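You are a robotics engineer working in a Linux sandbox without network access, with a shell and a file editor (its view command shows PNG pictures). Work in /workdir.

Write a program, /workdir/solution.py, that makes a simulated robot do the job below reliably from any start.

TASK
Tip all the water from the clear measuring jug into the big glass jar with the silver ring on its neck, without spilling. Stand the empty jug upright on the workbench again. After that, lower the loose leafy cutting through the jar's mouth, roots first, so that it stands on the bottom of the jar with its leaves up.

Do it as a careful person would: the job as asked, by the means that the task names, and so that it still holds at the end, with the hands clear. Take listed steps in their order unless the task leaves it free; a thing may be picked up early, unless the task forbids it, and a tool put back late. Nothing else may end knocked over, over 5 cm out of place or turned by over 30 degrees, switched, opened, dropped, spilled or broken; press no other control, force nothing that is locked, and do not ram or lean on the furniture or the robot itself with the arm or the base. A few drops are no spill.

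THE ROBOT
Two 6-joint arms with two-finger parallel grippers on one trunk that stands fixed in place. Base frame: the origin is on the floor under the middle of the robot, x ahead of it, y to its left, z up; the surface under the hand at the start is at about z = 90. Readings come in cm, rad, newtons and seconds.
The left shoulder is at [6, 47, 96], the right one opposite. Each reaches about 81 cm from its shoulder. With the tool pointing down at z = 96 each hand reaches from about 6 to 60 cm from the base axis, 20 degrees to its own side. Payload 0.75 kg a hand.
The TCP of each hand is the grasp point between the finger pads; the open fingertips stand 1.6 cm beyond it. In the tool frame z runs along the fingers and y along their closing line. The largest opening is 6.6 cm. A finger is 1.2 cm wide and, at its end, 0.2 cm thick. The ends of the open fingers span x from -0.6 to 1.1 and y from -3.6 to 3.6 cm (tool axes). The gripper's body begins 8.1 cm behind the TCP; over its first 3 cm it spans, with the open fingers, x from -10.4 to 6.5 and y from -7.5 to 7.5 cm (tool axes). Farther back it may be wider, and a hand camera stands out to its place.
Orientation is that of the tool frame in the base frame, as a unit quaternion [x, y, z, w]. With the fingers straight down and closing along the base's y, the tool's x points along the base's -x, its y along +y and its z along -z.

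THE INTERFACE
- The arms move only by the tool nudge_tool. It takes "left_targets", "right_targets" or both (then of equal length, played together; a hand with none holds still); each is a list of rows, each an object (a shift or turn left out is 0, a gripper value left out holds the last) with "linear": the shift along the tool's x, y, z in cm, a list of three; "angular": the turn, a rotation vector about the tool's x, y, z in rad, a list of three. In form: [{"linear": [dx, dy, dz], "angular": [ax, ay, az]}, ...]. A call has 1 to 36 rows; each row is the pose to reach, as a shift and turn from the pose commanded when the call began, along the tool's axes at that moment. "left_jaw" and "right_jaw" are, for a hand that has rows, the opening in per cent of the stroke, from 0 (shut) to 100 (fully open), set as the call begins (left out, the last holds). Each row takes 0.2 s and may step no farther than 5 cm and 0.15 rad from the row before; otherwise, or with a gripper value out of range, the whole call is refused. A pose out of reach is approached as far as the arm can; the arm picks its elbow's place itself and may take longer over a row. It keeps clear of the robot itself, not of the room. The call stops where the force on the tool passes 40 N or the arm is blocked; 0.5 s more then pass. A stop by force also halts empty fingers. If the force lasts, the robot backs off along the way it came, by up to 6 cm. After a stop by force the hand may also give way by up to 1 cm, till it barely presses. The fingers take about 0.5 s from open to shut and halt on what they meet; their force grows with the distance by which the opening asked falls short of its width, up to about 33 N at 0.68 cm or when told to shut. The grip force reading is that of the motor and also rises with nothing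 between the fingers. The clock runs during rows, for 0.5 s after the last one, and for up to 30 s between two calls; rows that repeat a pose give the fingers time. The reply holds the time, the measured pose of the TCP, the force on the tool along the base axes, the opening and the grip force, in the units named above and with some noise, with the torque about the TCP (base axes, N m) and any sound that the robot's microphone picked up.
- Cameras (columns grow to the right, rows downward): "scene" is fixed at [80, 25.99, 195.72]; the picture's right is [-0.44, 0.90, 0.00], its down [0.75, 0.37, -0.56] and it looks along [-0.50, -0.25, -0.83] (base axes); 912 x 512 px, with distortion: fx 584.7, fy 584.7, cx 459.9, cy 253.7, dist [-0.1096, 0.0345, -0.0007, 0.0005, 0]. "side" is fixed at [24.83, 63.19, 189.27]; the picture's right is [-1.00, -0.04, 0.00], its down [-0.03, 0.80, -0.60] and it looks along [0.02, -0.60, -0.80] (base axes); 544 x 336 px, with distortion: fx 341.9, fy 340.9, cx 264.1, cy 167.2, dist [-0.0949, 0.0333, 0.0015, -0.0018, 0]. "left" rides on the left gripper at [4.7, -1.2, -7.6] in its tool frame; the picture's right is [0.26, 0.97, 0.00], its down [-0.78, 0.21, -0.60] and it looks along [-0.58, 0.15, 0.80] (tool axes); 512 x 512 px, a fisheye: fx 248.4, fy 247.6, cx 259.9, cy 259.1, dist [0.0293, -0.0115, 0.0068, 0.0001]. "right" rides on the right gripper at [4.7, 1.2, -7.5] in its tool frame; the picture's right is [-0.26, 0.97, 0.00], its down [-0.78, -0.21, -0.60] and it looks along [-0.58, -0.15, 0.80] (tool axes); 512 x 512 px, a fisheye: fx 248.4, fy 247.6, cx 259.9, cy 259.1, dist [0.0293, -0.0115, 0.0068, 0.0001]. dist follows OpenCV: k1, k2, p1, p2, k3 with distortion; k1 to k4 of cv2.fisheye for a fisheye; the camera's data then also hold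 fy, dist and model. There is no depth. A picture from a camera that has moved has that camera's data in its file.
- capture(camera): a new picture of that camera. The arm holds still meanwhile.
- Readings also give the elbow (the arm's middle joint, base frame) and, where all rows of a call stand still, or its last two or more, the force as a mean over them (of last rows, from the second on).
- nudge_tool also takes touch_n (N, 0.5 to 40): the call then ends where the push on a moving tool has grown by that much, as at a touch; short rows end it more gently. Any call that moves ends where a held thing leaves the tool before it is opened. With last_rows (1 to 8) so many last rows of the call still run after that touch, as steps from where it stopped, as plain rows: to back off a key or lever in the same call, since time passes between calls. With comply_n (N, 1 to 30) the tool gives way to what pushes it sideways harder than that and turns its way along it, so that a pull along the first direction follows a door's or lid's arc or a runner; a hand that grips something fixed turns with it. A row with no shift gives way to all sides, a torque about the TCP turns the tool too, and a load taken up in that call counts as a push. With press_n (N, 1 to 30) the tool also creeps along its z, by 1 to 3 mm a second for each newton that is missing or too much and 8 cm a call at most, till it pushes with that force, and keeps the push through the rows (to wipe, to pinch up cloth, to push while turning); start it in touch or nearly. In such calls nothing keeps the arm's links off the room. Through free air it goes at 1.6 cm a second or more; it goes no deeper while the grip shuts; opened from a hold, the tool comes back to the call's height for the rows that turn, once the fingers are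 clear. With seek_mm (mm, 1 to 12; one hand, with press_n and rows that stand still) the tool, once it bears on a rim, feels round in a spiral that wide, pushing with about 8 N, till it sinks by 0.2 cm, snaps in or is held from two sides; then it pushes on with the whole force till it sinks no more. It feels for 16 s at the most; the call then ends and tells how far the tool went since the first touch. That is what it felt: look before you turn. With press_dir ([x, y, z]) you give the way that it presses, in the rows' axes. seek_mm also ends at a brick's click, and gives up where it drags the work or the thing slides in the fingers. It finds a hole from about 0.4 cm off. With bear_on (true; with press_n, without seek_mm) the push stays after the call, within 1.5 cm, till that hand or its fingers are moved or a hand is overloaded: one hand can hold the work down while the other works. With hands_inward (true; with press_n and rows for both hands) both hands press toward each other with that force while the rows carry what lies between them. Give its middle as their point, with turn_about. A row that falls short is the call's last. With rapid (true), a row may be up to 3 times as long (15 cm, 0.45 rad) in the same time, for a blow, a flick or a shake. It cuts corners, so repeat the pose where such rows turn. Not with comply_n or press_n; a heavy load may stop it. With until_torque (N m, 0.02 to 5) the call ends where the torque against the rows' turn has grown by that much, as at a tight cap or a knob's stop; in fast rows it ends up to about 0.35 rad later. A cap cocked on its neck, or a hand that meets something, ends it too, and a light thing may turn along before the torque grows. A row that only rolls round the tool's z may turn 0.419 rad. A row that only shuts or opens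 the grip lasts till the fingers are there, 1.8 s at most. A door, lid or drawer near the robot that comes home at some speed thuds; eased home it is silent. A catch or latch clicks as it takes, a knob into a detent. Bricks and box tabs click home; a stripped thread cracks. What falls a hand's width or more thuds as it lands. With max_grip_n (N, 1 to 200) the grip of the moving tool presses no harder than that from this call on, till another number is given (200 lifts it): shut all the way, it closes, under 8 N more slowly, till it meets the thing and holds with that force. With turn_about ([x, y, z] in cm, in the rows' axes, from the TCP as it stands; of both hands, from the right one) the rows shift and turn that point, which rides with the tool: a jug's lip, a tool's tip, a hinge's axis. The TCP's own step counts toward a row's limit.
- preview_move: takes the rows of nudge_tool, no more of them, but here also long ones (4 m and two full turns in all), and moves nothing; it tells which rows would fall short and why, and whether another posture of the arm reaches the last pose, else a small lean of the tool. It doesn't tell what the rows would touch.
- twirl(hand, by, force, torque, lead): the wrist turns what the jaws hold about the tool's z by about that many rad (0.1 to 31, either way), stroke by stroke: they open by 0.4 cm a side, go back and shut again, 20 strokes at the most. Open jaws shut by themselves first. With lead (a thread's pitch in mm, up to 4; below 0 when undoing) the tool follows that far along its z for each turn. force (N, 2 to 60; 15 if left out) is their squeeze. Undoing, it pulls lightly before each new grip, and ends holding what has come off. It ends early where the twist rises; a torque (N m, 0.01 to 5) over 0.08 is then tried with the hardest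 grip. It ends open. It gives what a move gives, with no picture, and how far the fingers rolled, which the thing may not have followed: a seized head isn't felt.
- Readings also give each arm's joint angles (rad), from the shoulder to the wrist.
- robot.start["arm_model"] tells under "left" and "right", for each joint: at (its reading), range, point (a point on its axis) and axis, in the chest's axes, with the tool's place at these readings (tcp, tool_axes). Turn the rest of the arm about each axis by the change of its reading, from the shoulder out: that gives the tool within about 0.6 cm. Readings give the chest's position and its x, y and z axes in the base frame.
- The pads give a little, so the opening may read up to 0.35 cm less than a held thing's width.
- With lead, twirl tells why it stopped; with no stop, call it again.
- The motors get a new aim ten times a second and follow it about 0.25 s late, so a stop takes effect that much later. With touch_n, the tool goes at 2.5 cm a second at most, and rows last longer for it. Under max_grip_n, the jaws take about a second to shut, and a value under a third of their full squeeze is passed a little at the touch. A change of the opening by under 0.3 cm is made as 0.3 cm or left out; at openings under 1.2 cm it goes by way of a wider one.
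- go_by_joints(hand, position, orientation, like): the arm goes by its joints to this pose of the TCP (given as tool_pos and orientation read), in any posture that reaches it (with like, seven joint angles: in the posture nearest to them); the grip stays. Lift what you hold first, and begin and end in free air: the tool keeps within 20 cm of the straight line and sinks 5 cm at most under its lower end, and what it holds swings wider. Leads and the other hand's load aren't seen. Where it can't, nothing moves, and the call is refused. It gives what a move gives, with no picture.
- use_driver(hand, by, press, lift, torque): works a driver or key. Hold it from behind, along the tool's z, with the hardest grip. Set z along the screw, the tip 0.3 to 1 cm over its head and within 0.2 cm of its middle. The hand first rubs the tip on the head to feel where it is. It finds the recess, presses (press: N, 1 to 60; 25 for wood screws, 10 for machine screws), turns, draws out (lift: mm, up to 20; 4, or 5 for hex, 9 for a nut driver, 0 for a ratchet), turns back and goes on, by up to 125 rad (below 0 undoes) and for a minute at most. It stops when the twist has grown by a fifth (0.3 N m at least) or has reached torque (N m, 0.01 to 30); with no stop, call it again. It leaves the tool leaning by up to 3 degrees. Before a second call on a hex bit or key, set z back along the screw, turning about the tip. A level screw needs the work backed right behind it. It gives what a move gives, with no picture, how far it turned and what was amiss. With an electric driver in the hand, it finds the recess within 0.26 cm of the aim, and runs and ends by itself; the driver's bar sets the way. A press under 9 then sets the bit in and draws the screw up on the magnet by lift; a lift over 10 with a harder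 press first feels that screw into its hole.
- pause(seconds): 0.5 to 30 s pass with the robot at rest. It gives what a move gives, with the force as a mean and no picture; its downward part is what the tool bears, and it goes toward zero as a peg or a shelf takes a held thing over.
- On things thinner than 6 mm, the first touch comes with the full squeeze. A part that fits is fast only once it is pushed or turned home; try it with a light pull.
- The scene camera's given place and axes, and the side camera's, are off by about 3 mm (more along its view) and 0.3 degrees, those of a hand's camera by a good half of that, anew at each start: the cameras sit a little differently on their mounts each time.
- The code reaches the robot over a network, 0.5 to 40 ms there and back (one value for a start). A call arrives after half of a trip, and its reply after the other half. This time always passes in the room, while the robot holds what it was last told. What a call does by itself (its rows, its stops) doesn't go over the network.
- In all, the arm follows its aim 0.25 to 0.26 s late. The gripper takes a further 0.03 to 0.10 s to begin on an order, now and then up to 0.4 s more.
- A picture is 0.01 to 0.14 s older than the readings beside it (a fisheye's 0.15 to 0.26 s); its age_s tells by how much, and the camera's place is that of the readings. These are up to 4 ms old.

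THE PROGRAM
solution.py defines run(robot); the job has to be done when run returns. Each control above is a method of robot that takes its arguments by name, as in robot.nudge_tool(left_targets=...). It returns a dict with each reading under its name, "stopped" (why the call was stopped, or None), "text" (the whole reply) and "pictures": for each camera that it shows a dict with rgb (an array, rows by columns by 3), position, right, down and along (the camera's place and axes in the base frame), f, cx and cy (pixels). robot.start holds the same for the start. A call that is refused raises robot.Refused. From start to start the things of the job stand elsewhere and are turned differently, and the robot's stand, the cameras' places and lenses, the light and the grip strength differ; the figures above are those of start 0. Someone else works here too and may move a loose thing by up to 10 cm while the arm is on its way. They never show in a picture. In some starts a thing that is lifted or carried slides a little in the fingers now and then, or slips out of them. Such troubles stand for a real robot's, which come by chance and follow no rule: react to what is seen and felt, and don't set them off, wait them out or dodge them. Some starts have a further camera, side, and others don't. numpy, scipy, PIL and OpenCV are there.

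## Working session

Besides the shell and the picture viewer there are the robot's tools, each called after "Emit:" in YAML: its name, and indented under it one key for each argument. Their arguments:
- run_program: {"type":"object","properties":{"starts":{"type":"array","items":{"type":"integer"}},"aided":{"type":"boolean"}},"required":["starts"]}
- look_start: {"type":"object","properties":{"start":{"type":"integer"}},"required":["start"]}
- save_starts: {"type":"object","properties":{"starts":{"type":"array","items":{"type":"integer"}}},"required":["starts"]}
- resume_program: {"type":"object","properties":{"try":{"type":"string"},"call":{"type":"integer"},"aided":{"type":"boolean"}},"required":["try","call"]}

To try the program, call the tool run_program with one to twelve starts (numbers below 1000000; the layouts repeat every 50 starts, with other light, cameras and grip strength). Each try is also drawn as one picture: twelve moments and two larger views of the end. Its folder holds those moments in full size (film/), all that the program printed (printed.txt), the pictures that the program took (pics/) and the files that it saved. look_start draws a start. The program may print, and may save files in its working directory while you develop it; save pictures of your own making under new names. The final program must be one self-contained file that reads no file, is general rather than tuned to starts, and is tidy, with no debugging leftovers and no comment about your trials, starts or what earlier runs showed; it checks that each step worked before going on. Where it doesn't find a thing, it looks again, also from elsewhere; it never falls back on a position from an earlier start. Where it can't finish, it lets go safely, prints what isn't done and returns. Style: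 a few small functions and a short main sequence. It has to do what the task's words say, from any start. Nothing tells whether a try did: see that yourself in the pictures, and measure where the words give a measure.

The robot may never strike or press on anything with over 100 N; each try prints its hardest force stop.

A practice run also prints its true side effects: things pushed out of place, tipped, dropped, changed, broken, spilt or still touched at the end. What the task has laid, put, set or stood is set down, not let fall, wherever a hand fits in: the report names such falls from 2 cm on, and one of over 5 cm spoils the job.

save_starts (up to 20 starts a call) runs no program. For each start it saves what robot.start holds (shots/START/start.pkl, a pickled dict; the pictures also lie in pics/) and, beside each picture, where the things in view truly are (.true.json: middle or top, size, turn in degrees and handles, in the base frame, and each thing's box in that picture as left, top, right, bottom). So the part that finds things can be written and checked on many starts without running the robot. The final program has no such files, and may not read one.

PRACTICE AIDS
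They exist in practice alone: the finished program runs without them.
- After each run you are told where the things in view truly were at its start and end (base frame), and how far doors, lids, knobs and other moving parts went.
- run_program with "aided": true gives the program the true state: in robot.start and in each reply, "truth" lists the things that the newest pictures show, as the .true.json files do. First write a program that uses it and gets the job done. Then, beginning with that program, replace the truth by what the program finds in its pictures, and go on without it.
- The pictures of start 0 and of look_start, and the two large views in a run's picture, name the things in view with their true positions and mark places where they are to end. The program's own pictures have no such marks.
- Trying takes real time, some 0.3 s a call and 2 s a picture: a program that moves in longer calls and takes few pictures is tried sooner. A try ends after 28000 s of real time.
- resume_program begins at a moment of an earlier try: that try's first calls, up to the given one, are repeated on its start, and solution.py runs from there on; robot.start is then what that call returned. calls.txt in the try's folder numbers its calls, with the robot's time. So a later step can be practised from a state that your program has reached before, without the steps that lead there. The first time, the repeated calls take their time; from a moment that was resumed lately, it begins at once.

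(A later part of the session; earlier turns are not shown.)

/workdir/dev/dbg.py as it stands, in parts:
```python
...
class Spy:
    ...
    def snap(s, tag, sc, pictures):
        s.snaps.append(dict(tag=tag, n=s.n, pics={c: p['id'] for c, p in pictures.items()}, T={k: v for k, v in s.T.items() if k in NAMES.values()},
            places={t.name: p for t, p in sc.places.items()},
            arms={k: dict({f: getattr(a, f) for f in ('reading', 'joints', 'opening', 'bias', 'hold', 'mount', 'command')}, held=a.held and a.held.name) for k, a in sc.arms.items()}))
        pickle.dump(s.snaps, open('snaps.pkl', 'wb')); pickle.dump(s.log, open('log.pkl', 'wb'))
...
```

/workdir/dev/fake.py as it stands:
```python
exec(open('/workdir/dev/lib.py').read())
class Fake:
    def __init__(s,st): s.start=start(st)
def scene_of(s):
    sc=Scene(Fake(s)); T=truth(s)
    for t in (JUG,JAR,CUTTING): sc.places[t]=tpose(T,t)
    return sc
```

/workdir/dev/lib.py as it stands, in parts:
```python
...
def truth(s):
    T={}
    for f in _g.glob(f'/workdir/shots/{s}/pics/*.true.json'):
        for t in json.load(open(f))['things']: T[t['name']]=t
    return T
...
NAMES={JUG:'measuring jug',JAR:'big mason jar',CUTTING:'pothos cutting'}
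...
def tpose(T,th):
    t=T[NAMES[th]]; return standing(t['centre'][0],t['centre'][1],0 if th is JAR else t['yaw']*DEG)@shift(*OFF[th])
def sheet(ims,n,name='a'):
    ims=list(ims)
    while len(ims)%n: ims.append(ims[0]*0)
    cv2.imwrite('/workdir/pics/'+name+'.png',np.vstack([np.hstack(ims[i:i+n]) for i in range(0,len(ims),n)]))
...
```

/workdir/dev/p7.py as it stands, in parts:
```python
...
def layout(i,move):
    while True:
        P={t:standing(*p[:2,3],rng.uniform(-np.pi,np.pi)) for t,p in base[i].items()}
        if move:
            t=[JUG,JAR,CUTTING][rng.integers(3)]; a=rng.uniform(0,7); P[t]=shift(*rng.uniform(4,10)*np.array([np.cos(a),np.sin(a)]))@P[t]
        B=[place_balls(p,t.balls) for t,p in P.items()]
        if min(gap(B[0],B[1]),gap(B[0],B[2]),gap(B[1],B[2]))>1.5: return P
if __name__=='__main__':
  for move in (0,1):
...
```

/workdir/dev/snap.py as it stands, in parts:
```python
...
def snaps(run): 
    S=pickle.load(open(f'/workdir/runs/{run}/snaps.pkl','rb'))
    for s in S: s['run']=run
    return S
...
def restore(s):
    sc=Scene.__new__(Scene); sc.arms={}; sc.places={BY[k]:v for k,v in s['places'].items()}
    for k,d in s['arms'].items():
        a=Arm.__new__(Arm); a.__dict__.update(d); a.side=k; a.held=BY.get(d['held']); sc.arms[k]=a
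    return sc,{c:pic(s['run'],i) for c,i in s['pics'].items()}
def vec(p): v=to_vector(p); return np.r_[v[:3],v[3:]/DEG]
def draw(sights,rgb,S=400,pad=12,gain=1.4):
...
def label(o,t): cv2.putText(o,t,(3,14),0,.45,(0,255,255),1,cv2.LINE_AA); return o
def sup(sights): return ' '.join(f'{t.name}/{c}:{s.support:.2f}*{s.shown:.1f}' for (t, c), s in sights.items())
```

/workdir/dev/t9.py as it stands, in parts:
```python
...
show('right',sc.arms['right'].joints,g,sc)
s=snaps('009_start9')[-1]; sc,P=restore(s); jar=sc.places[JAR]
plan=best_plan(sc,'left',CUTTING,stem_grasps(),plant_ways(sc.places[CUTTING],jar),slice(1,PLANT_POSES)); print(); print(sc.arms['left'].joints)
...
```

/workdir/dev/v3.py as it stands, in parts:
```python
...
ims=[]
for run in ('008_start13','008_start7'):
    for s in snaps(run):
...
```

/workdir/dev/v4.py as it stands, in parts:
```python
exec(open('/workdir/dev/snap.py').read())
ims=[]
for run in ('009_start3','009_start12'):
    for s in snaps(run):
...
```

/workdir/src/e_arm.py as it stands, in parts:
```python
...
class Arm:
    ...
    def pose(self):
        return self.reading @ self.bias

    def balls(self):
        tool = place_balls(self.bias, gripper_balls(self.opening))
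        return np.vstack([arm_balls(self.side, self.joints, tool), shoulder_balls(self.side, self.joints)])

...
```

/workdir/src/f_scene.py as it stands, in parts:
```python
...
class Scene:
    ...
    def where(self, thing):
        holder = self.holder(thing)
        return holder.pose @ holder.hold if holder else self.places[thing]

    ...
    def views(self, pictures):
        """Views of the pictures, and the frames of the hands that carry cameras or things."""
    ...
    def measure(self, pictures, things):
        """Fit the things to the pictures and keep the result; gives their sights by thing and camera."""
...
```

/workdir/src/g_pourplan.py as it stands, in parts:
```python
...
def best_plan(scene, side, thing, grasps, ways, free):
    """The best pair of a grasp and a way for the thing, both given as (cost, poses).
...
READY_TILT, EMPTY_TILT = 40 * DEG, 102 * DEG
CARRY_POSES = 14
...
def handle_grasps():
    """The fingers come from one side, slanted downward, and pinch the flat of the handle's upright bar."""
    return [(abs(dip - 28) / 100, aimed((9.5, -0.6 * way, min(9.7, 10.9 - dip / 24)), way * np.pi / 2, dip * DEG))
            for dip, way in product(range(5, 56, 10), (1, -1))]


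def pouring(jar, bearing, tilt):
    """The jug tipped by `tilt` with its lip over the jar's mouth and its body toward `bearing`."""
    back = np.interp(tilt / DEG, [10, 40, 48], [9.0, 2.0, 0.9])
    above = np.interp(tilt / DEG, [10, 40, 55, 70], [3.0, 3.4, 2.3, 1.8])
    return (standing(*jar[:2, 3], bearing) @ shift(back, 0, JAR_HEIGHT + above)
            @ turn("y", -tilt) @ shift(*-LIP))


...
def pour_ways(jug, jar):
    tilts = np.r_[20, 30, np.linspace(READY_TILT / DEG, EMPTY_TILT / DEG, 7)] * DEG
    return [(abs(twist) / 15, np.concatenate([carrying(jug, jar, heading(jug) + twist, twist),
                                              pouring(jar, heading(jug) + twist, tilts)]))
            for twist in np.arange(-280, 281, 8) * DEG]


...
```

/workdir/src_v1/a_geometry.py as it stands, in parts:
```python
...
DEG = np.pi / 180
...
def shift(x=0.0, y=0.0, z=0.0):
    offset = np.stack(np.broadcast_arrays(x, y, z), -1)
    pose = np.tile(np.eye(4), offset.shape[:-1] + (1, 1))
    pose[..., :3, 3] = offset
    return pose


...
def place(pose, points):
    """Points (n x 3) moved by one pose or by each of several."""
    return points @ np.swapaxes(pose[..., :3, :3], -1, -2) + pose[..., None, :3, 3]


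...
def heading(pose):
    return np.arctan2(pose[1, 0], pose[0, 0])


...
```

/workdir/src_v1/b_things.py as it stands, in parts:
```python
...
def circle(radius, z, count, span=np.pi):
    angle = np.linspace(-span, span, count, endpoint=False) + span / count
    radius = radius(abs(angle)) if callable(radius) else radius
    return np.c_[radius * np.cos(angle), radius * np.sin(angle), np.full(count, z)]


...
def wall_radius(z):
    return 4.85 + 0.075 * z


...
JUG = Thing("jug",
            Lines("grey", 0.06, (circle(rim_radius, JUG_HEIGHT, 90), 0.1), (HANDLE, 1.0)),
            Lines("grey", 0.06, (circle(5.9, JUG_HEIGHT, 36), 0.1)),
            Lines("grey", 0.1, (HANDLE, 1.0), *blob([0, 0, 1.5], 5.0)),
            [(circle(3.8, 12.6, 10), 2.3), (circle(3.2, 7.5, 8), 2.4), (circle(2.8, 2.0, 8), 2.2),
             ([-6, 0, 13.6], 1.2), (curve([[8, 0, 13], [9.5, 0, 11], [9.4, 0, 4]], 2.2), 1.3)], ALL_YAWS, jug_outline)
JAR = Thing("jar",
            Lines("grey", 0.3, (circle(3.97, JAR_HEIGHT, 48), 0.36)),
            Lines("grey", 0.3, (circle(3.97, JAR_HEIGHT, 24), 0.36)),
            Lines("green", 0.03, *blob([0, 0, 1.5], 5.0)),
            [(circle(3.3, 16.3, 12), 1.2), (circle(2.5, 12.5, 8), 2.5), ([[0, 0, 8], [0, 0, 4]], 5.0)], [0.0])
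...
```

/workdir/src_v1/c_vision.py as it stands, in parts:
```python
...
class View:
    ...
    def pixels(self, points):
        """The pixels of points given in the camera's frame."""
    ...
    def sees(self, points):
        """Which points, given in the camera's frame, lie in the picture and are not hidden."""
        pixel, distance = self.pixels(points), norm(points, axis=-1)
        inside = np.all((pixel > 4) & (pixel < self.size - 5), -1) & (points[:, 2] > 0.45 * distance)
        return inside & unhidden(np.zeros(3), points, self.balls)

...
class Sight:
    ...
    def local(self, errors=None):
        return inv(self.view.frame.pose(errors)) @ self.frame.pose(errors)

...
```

```bash
cd /workdir; cat > dev/p8.py <<'E'
src=open('/workdir/dev/p7.py').read(); exec(src[:src.index("if __name__")])
def diag(sc):
    jug,jar=sc.places[JUG],sc.places[JAR]; out=[]
    tilts=np.r_[10,20, 30, np.linspace(READY_TILT / DEG, EMPTY_TILT / DEG, 7)] * DEG
    for g in handle_grasps():
        sc.arms['left'].held=None
        a=best_plan(sc,'left',JUG,[g],[(0,np.array([jug,shift(z=6)@jug]))],slice(1,2)).score
        sc.arms['left'].held=JUG
        b=best_plan(sc,'left',JUG,[g],[(0,pouring(jar,t,tilts)) for t in np.arange(0,360,8)*DEG],slice(0,1)).score
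        sc.arms['left'].held=None
        out.append('P'*int(a>0)+'o'*int(b>0) or '-')
    return ' '.join(f'{x:2}' for x in out[::2])+' | '+' '.join(f'{x:2}' for x in out[1::2])
for n in range(-2,400):
    sc=SC[n%30 if n>=0 else (26,29)[n]]
    if n>=0: sc.places=layout(n%30,n%2)
    for a in sc.arms.values(): a.joints=np.array([0,-.6,1.5,0,1.7,0])
    jar=sc.places[JAR]
    p=best_plan(sc,'left',JUG,handle_grasps(),pour_ways(sc.places[JUG],jar),slice(1,CARRY_POSES))
    if not p.score: print(n%30,n%2,diag(sc),sc.places[JUG][:2,3],round(heading(sc.places[JUG])/DEG),'jar',jar[:2,3])
E
python dev/p8.py
```

```text
28 0 Po Po P  P  P  P  | -  o  -  -  -  P  [46.  25.9] -176 jar [55.9 -3.5]
29 1 o  o  o  o  o  o  | o  o  o  o  o  -  [37.63 15.39] -59 jar [39.7 -3.8]
29 1 o  o  o  o  o  -  | o  o  o  o  o  -  [37.63 15.39] -78 jar [39.7 -3.8]
18 0 o  o  o  o  o  o  | o  o  o  o  o  o  [42.14 28.12] -18 jar [31.1  5.2]
23 1 o  o  o  o  o  o  | o  o  o  o  o  o  [31.72 17.02] -25 jar [30.8 -0.5]
25 1 o  o  o  o  o  o  | o  o  o  o  o  o  [37.65 15.4 ] -13 jar [35.74 -1.89]
26 0 Po Po P  P  P  P  | -  o  -  -  -  -  [46.  25.9] -147 jar [55.9 -3.5]
1 1 o  o  -  -  -  -  | P  P  P  P  P  P  [48.48 29.46] 103 jar [48.78 -9.54]
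22 0 o  o  o  o  o  o  | o  o  o  o  o  o  [49.86 25.76] -10 jar [38.8 -0.9]
29 1 o  o  o  o  -  -  | o  o  o  o  o  -  [37.63 15.39] -72 jar [39.7 -3.8]
29 1 P  P  P  P  P  P  | -  -  -  -  -  P  [37.63 15.39] 161 jar [ 44.93 -10.15]
1 1 o  -  o  -  -  -  | o  o  o  o  -  -  [56.1  35.52] -24 jar [48.1 -4.6]
19 1 Po Po Po P  P  P  | o  o  o  o  o  Po [41.6  33.54] -41 jar [45.7  2.9]
21 1 o  o  o  o  o  o  | o  o  o  o  o  o  [29.63 26.64] -85 jar [28.3  7.1]
26 0 Po Po P  P  P  P  | -  o  -  -  -  -  [46.  25.9] -161 jar [55.9 -3.5]
9 1 o  o  o  o  o  o  | o  o  o  o  o  o  [28.73 40.58] -135 jar [42.6 18. ]
12 0 o  o  o  o  o  -  | o  o  o  o  o  P  [44.  22.6] -11 jar [44.3 -1.6]
19 1 Po Po P  P  P  P  | o  o  o  o  o  -  [41.6  33.54] -66 jar [48.94 -0.52]
29 1 o  o  o  o  o  o  | o  o  o  o  o  -  [37.63 15.39] -76 jar [39.7 -3.8]
5 1 o  o  o  o  o  o  | o  o  o  o  o  o  [44.13 24.68] -20 jar [31.6  1.7]
21 1 o  o  o  o  o  o  | o  o  o  o  o  o  [38.19 22.03] -52 jar [36.5  5.7]
10 0 o  o  o  o  o  o  | o  o  o  o  o  o  [48.72 30.18] -21 jar [39.8  5.3]
16 0 o  o  o  o  o  o  | o  o  o  o  o  -  [34.5  14.77] -44 jar [29.8 -8.7]
19 1 o  o  o  o  P  P  | o  o  o  o  o  -  [41.6  33.54] -127 jar [54.31  4.51]
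22 0 o  o  o  o  o  o  | o  o  o  o  o  o  [49.86 25.76] -11 jar [38.8 -0.9]
26 0 o  o  -  -  -  P  | P  Po P  P  P  P  [46.  25.9] 127 jar [55.9 -3.5]
15 1 o  o  o  o  o  o  | o  o  o  o  o  o  [39.14 23.64] -50 jar [39.3  2.3]
2 0 o  o  o  o  o  o  | o  o  o  o  o  o  [41.66 25.37] -23 jar [35.1  1.1]
4 0 o  o  o  o  o  o  | o  o  o  o  o  o  [46.65 28.3 ] -12 jar [40.5 -2.7]
16 0 o  o  o  o  o  o  | o  o  o  o  o  -  [34.5  14.77] -45 jar [29.8 -8.7]
26 0 Po Po P  P  P  P  | -  o  -  -  -  -  [46.  25.9] -141 jar [55.9 -3.5]
1 1 o  o  o  o  -  -  | o  o  o  o  -  -  [48.48 29.46] -31 jar [48.1 -4.6]
```

```bash
cd /workdir; python - <<'E'
exec(open('/workdir/dev/lib.py').read())
import collections
D=collections.defaultdict(list)
print(list(truth(3).values())[0])
for s in range(30):
    T=truth(s); P=np.array([tpose(T,t)[:2,3] for t in NAMES]); back=P[:,0].max()
    for n,t in T.items():
        if n in NAMES.values(): continue
        c=np.array(t.get('centre',t.get('top'))); sz=np.array(t['size'])
        D[n].append((c[0]-back,c[1],t['foot_top_z'][1]-90 if 'foot_top_z' in t else c[2]-90,sz[0],sz[1],norm(P-c[:2],axis=1).min(),back))
for n,v in D.items():
    v=np.array(v); print(f'{n:32} n={len(v):2} dx {v[:,0].min():5.0f}..{v[:,0].max():4.0f} y {v[:,1].min():4.0f}..{v[:,1].max():4.0f} top {v[:,2].max():4.1f} size {v[:,3].max():.0f}x{v[:,4].max():.0f} near {v[:,5].min():.0f}')
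E
```

```text
{'name': 'measuring jug', 'centre': [30.6, 19.7, 97.2], 'size': [17.3, 12.0, 14.5], 'yaw': -82.0, 'tilt': 0, 'foot_top_z': [90.0, 104.5], 'handles': [[31.8, 11.7, 98.0]], 'box': [-29, 41, 129, 217]}Traceback (most recent call last):
  File "<stdin>", line 9, in <module>
KeyError: 'size'
```

```bash
cd /workdir; cat > dev/clut.py <<'E'
exec(open('/workdir/dev/lib.py').read())
import collections
D=collections.defaultdict(list)
for s in range(30):
    T=truth(s); P=np.array([tpose(T,t)[:2,3] for t in NAMES]); back=P[:,0].max()
    for n,t in T.items():
        if n in NAMES.values() or 'size' not in t: continue
        c=np.array(t.get('centre',t.get('top'))); sz=np.array(t['size'])
        D[n].append((c[0]-back,c[1],t['foot_top_z'][1]-90 if 'foot_top_z' in t else c[2]-90,sz[0],sz[1],norm(P-c[:2],axis=1).min(),back))
for n,v in D.items():
    v=np.array(v); print(f'{n:32} n={len(v):2} dx {v[:,0].min():5.0f}..{v[:,0].max():4.0f} y {v[:,1].min():4.0f}..{v[:,1].max():4.0f} top {v[:,2].max():4.1f} size {v[:,3].max():.0f}x{v[:,4].max():.0f} near {v[:,5].min():.0f}')
E
python dev/clut.py
```

```text
workbench top                    n=30 dx    15..  28 y  -28.. -13 top  0.0 size 124x69 near 15
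mason jar                        n=30 dx   -11..   0 y   -9..  18 top  0.4 size 6x6 near 0
bottle opener                    n=30 dx    -8..   5 y   50..  65 top  1.2 size 6x2 near 21
4 mm heat-shrink tube            n=15 dx     8..  21 y   49..  67 top  0.8 size 0x4 near 25
9 mm heat-shrink tube            n=14 dx    16..  23 y   55..  63 top  0.9 size 1x4 near 31
pliers                           n=28 dx     8..  21 y  -54.. -39 top  1.7 size 17x4 near 22
jar ring                         n= 4 dx    -9..   0 y   -9..  18 top 17.6 size 9x9 near 0
```

```bash
cd /workdir; cat > dev/v5.py <<'E'
exec(open('/workdir/dev/snap.py').read())
ims=[]
def crop(view,img,P,S=320,pad=14):
    U=view.pixels(place(inv(view.frame.pose()),P)); U=np.clip(U,0,view.size); lo,hi=U.min(0),U.max(0); c=(lo+hi)/2; h=(hi-lo).max()/2+pad; k=S/(2*h)
    return cv2.warpAffine(np.ascontiguousarray(img),np.array([[k,0,-(c[0]-h)*k],[0,k,-(c[1]-h)*k]]),(S,S),flags=cv2.INTER_CUBIC)
for run in ('009_start3','009_start12','009_start9','008_start13','008_start7'):
    SS=snaps(run); pre=[s for s in SS if s['tag']=='pre'][-1]; s=[s for s in SS if s['tag'] in('tilt54','tilt55','tilt60')]
    if not s: print(run,[s['tag'] for s in SS]); continue
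    s=s[0]; _,P0=restore(pre); sc,P=restore(s); V,_=sc.views(P)
    pts=np.vstack([place(sc.where(JUG),JUG.balls[:,:3]),place(sc.places[JAR],JAR.lines.points)])
    for c in ('scene','right'):
        a=cv2.GaussianBlur(P[c]['rgb'].astype(np.float32).mean(2),(0,0),.8); b=cv2.GaussianBlur(P0[c]['rgb'].astype(np.float32).mean(2),(0,0),.8)
        d=a-b*np.median(a/(b+1e-3))
        ims.append(label(crop(V[c],np.clip(P[c]['rgb'][...,::-1]*1.3,0,255).astype(np.uint8),pts),run+c))
        ims.append(crop(V[c],np.repeat(np.clip(128+d*3,0,255).astype(np.uint8)[...,None],3,2),pts))
sheet(ims,4)
E
python dev/v5.py
```

```text
008_start13 ['pre', 'pre2', 'at', 'shut', 'up', 'near', 'tilt40', 'tilt52', 'tilt62', 'tilt70', 'tilt78', 'tilt86', 'tilt94', 'tilt102', 'drained', 'above', 'low', 'down', 'left']
008_start7 ['pre', 'pre2', 'at', 'shut', 'up', 'near', 'tilt40', 'tilt52', 'tilt62', 'tilt70', 'tilt78', 'tilt86', 'tilt94', 'tilt102', 'drained', 'above', 'low', 'down', 'left']
```

View /workdir/pics/a.png

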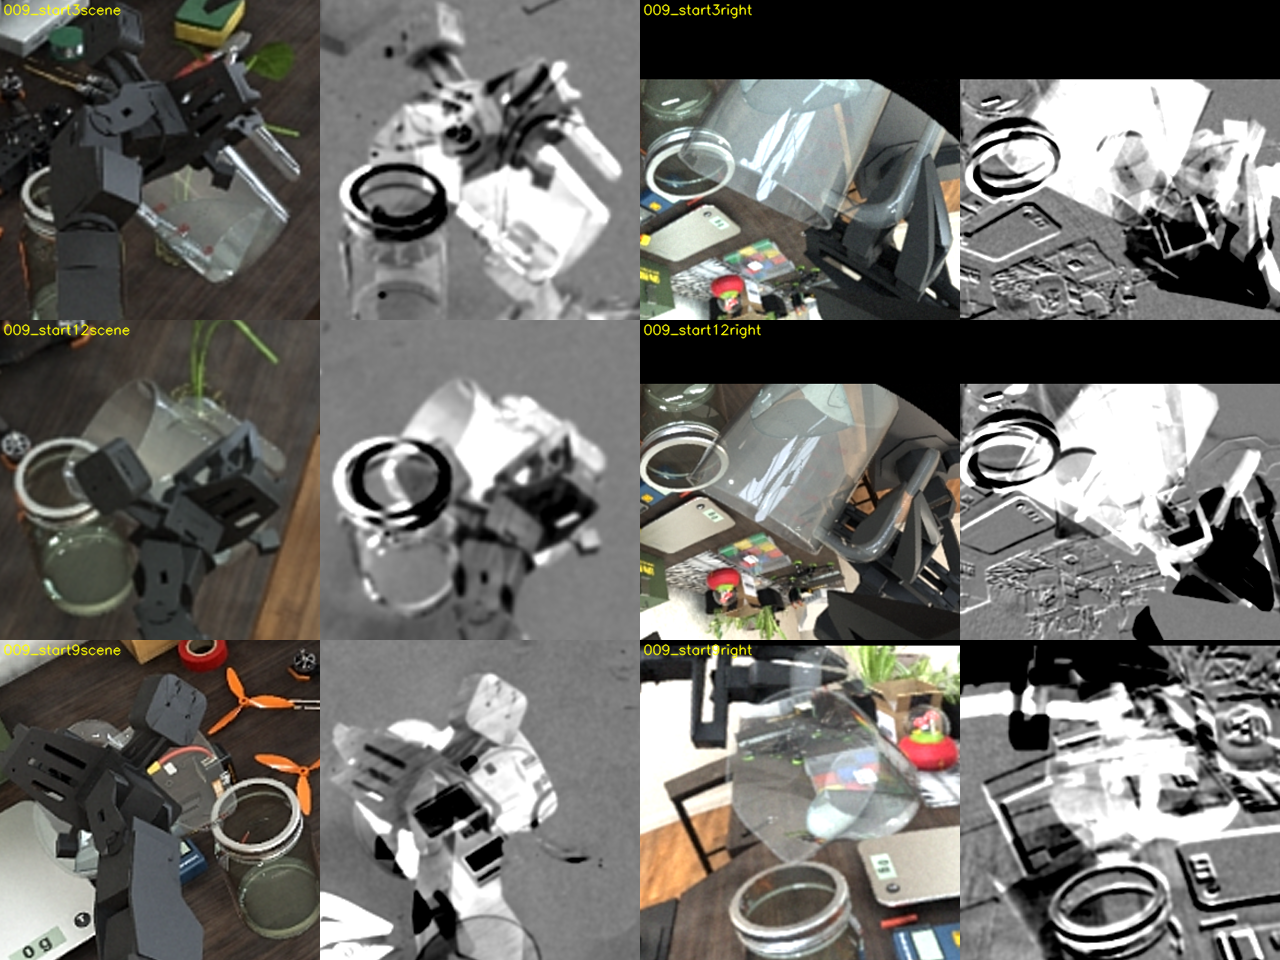

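```bash
cd /workdir; cat > dev/v6.py <<'E'
exec(open('/workdir/dev/snap.py').read())
ims=[]
for run,tag,c in (('009_start3','tilt40','right'),('009_start12','tilt78','right'),('009_start3','pre','left'),('009_start12','up','left')):
    s=[s for s in snaps(run) if s['tag']==tag][-1]; sc,P=restore(s)
    o=cv2.resize(np.clip(P[c]['rgb'][...,::-1]*1.2,0,255).astype(np.uint8),None,fx=1.5,fy=1.5,interpolation=cv2.INTER_CUBIC)
    ims.append(label(o[:600],run+tag))
sheet(ims,2)
E
python dev/v6.py
```

```text
(no output)
```

View /workdir/pics/a.png

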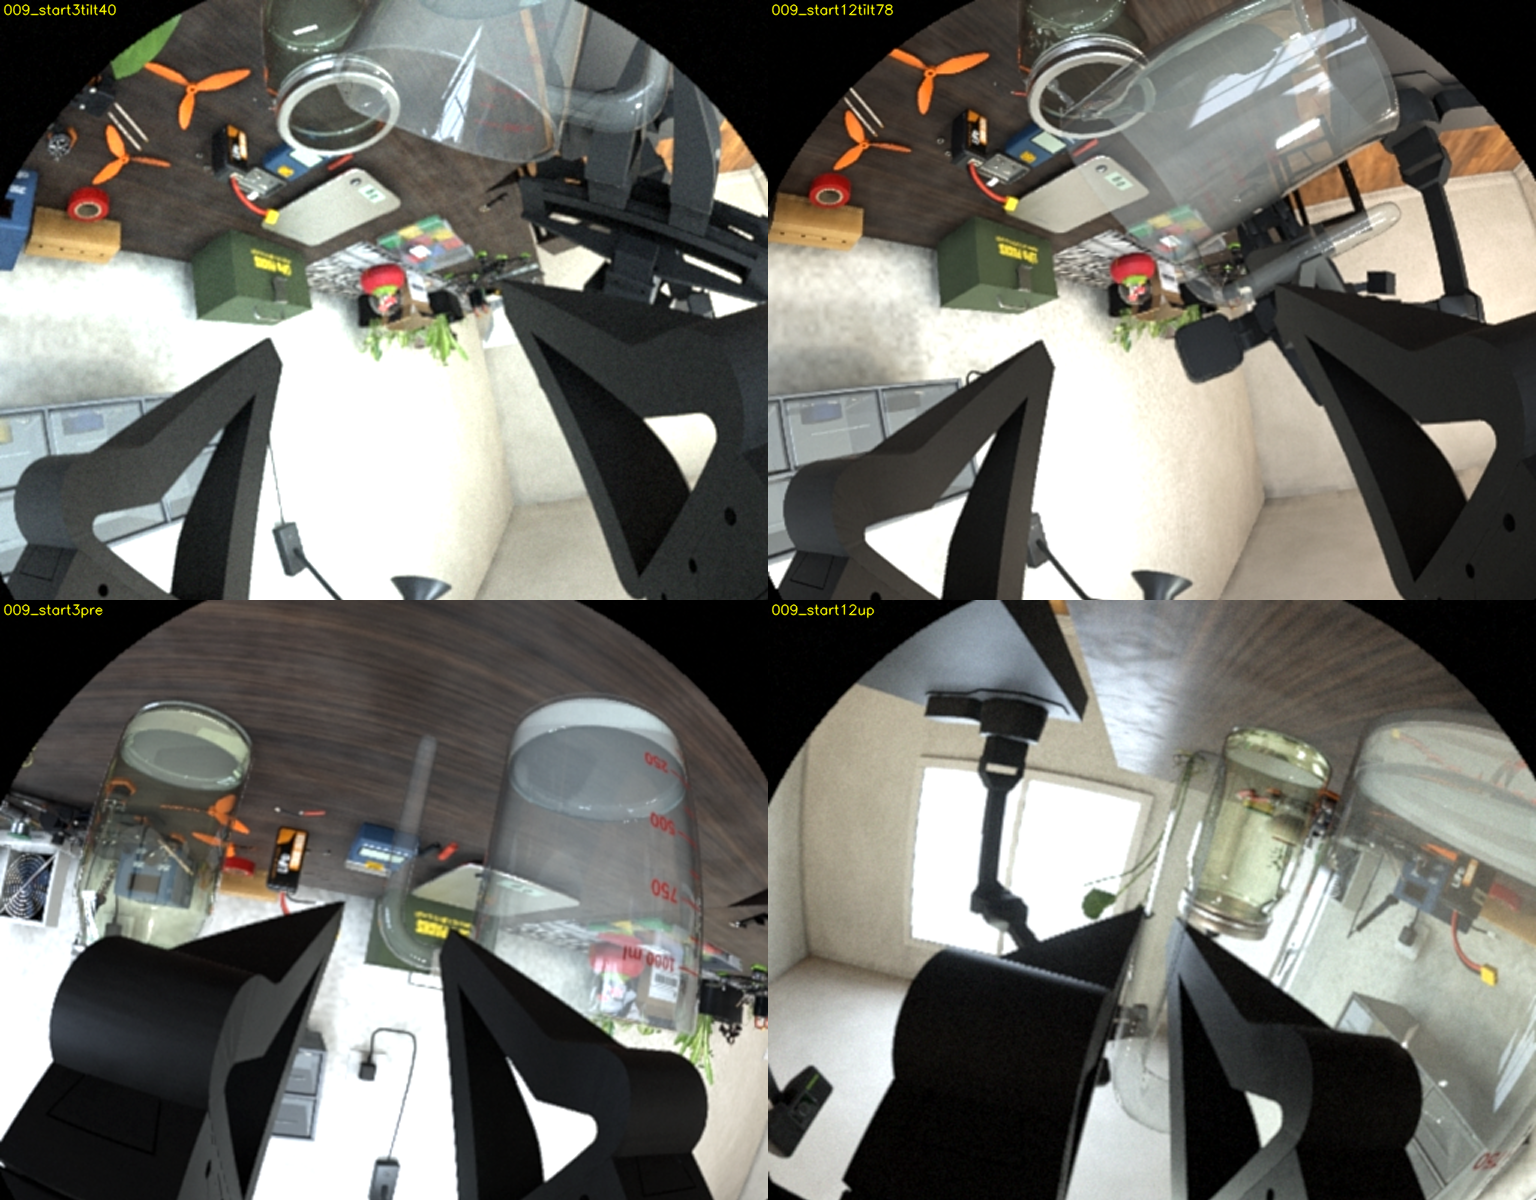

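```bash
cd /workdir; cat > dev/v7.py <<'E'
exec(open('/workdir/dev/snap.py').read())
# unwrap pictures into the jug's meridian plane facing the camera (cm grid), standing jug at true pose
ims=[]
for run,tag,c in (('009_start3','pre','left'),('009_start3','left','left'),('009_start12','pre','left'),('009_start9','pre','left'),('008_start13','pre','left'),('008_start7','pre','left'),('009_start3','tilt54','right'),('009_start12','tilt78','right')):
    s=[s for s in snaps(run) if s['tag']==tag][-1]; sc,P=restore(s)
    S=sc.measure(P,[JUG,JAR]); x=S[JUG,c]; L=x.local(); eye=inv(L)[:3,3]; print(run,tag,sup(S),eye)
    facing=np.arctan2(eye[1],eye[0]); spread=np.arccos(wall_radius(eye[2])/np.hypot(*eye[:2]))
    r,z=np.meshgrid(np.arange(3.5,7.5,1/40),np.arange(15.5,-1,-1/35))
    row=[]
    for sg in (-1,1):
        p=np.stack([r*np.cos(facing+sg*spread),r*np.sin(facing+sg*spread),z],-1)
        uv=x.view.pixels(p@L[:3,:3].T+L[:3,3]).astype(np.float32)
        o=np.clip(cv2.remap(P[c]['rgb'][...,::-1],uv,None,cv2.INTER_CUBIC)*1.3,0,255).astype(np.uint8)
        for zz in np.arange(0,15,1): cv2.circle(o,(int((wall_radius(zz)-3.5)*40),int((15.5-zz)*35)),2,(0,0,255),-1)
        row.append(o[:,::sg])
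    ims.append(label(np.hstack(row),run+tag))
sheet(ims,4)
E
python dev/v7.py
```

```text
009_start3 pre jug/scene:0.82*1.0 jug/side:0.77*1.0 jug/left:0.82*0.6 jug/right:0.83*0.9 jar/scene:1.00*1.0 jar/side:1.00*1.0 jar/left:0.00*0.0 jar/right:0.92*1.0 [  9.1  -15.35  12.23]
009_start3 left jug/scene:0.92*1.0 jug/left:0.83*0.6 jar/scene:1.00*1.0 jar/left:0.00*0.0 [  6.09 -16.94  12.17]
009_start12 pre jug/scene:0.73*1.0 jug/side:0.58*1.0 jug/left:0.80*0.7 jug/right:0.89*1.0 jar/scene:1.00*1.0 jar/side:0.10*1.0 jar/left:0.08*1.0 jar/right:0.93*1.0 [ 11.92 -17.72   5.52]
009_start9 pre jug/scene:0.83*1.0 jug/side:0.57*1.0 jug/left:0.80*0.7 jug/right:0.81*1.0 jar/scene:0.95*1.0 jar/side:0.16*1.0 jar/left:0.01*0.3 jar/right:0.85*1.0 [ 7.6  17.33 14.42]
008_start13 pre jug/scene:0.71*0.7 jug/side:0.72*1.0 jug/left:0.83*0.4 jar/scene:1.00*1.0 jar/side:0.99*1.0 jar/left:0.01*0.2 [ 8.78 12.93 12.27]
008_start7 pre jug/scene:0.71*1.0 jug/side:0.86*0.7 jug/left:0.72*0.6 jar/scene:1.00*1.0 jar/side:0.98*1.0 jar/left:0.00*0.0 [ 11.28 -14.31  14.56]
009_start3 tilt54 jug/scene:0.98*0.5 jug/side:0.79*0.6 jug/left:0.84*0.3 jug/right:0.98*0.7 jar/scene:1.00*0.3 jar/side:0.95*1.0 jar/left:0.00*0.1 jar/right:0.96*1.0 [14.5  15.88 17.8 ]
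009_start12 tilt78 jug/scene:0.91*0.8 jug/side:0.71*0.5 jug/left:0.66*0.3 jug/right:0.62*0.9 jar/scene:0.88*0.3 jar/side:1.00*0.7 jar/left:0.16*0.4 jar/right:0.76*1.0 [ 9.91 18.6  11.75]
```

View /workdir/pics/a.png

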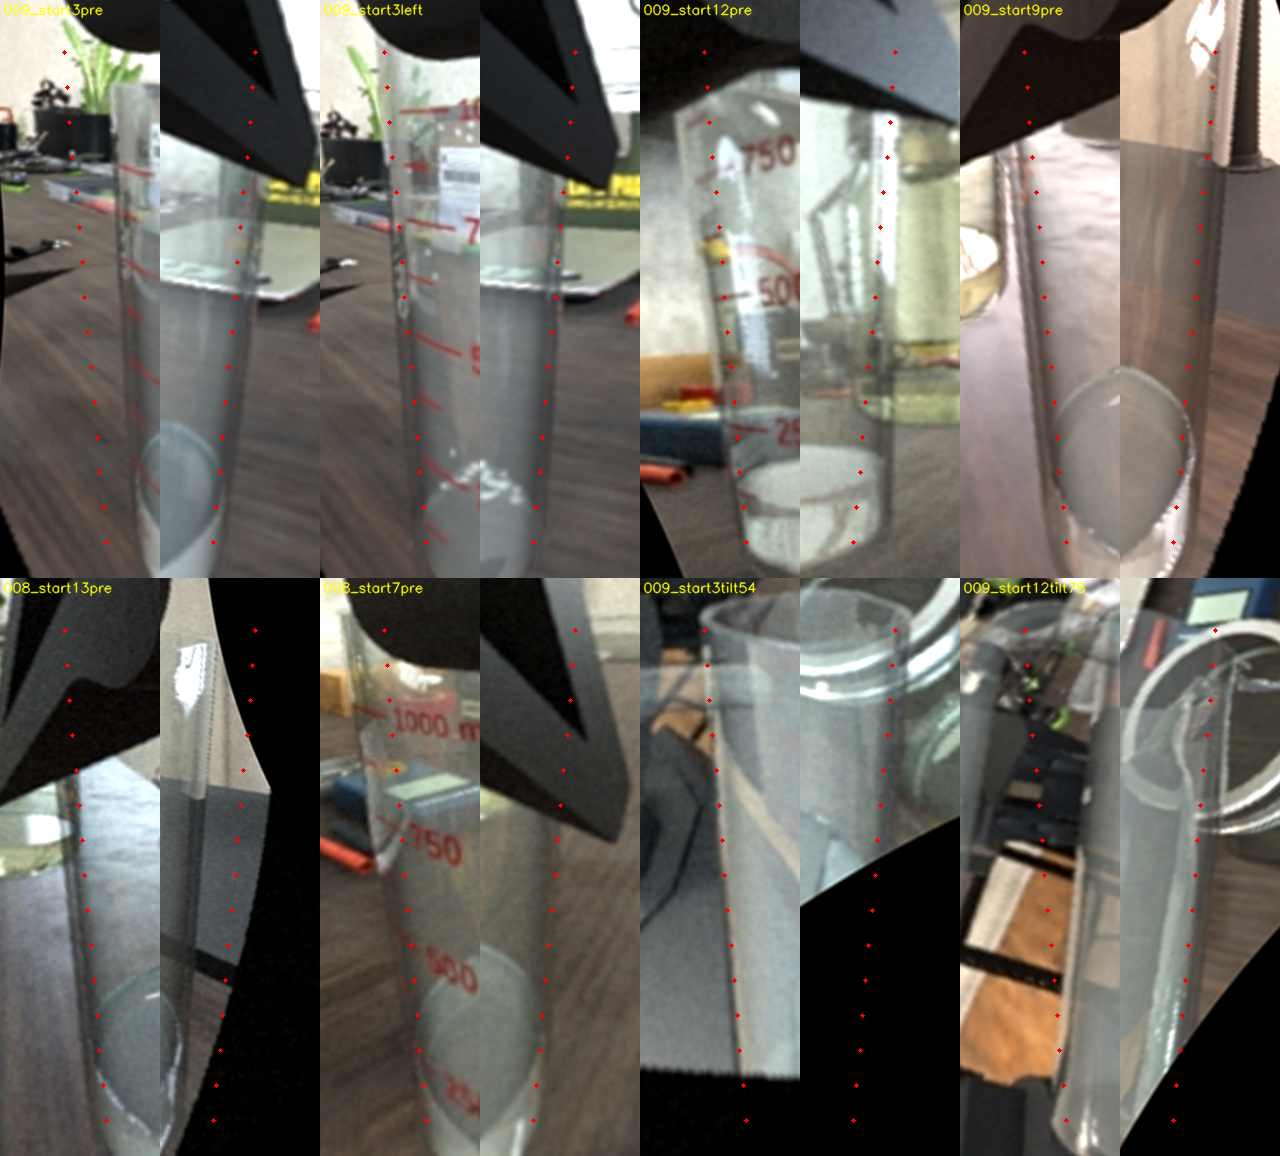

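```bash
cd /workdir; sed -i 's/points\[:, 2\] > 0.45 \* distance/points[:, 2] > 0.49 * distance/' src/c_vision.py; cat > dev/v8.py <<'E'
exec(open('/workdir/dev/snap.py').read())
ims=[]
for run,tag,c in (('009_start3','pre','left'),('009_start3','left','left'),('009_start12','pre','left'),('009_start9','pre','left'),('008_start13','pre','left'),('008_start7','pre','left')):
    s=[s for s in snaps(run) if s['tag']==tag][-1]; sc,P=restore(s)
    S=sc.measure(P,[JUG]); x=S[JUG,c]; print(run,tag,sup(S),vec(sc.arms['left'].bias),vec(inv(s['places']['jug'])@sc.places[JUG]))
    ims.append(label(draw([x],P[c]['rgb'],520,20,1.3),run+tag))
sheet(ims,3)
E
python dev/v8.py
```

```text
009_start3 pre jug/scene:0.87*1.0 jug/side:0.79*1.0 jug/left:0.83*0.6 jug/right:0.84*0.9 [ 0.81 -0.36  0.9   1.05 -2.42  6.57] [ 0.23 -0.67  0.04 -0.06  0.31  4.01]
009_start3 left jug/scene:0.92*1.0 jug/left:0.83*0.6 [-0.69 -0.21 -0.63  2.72 -1.17  3.26] [-0.04  0.12 -0.03 -0.2   0.15 13.2 ]
009_start12 pre jug/scene:0.73*1.0 jug/side:0.58*1.0 jug/left:0.79*0.7 jug/right:0.90*1.0 [ 0.82 -1.17 -0.46  2.38  1.05 -0.43] [ 0.23  1.69  0.05 -0.38 -0.11 -1.49]
009_start9 pre jug/scene:0.83*1.0 jug/side:0.57*1.0 jug/left:0.73*0.7 jug/right:0.80*1.0 [-0.06  0.06 -1.08  0.18 -0.58 -3.56] [-0.5  -0.82  0.01  0.07 -0.1  -2.5 ]
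008_start13 pre jug/scene:0.71*0.7 jug/side:0.74*1.0 jug/left:0.94*0.4 [ 0.53  0.29  1.2   1.19 -0.12 -0.36] [ 0.22  0.1   0.03 -0.04  0.03  2.47]
008_start7 pre jug/scene:0.69*1.0 jug/side:0.87*0.7 jug/left:0.72*0.6 [ 0.88 -0.62 -0.19 -1.33 -0.71  3.45] [-0.06  0.34  0.05 -0.18  0.19 -1.24]
```

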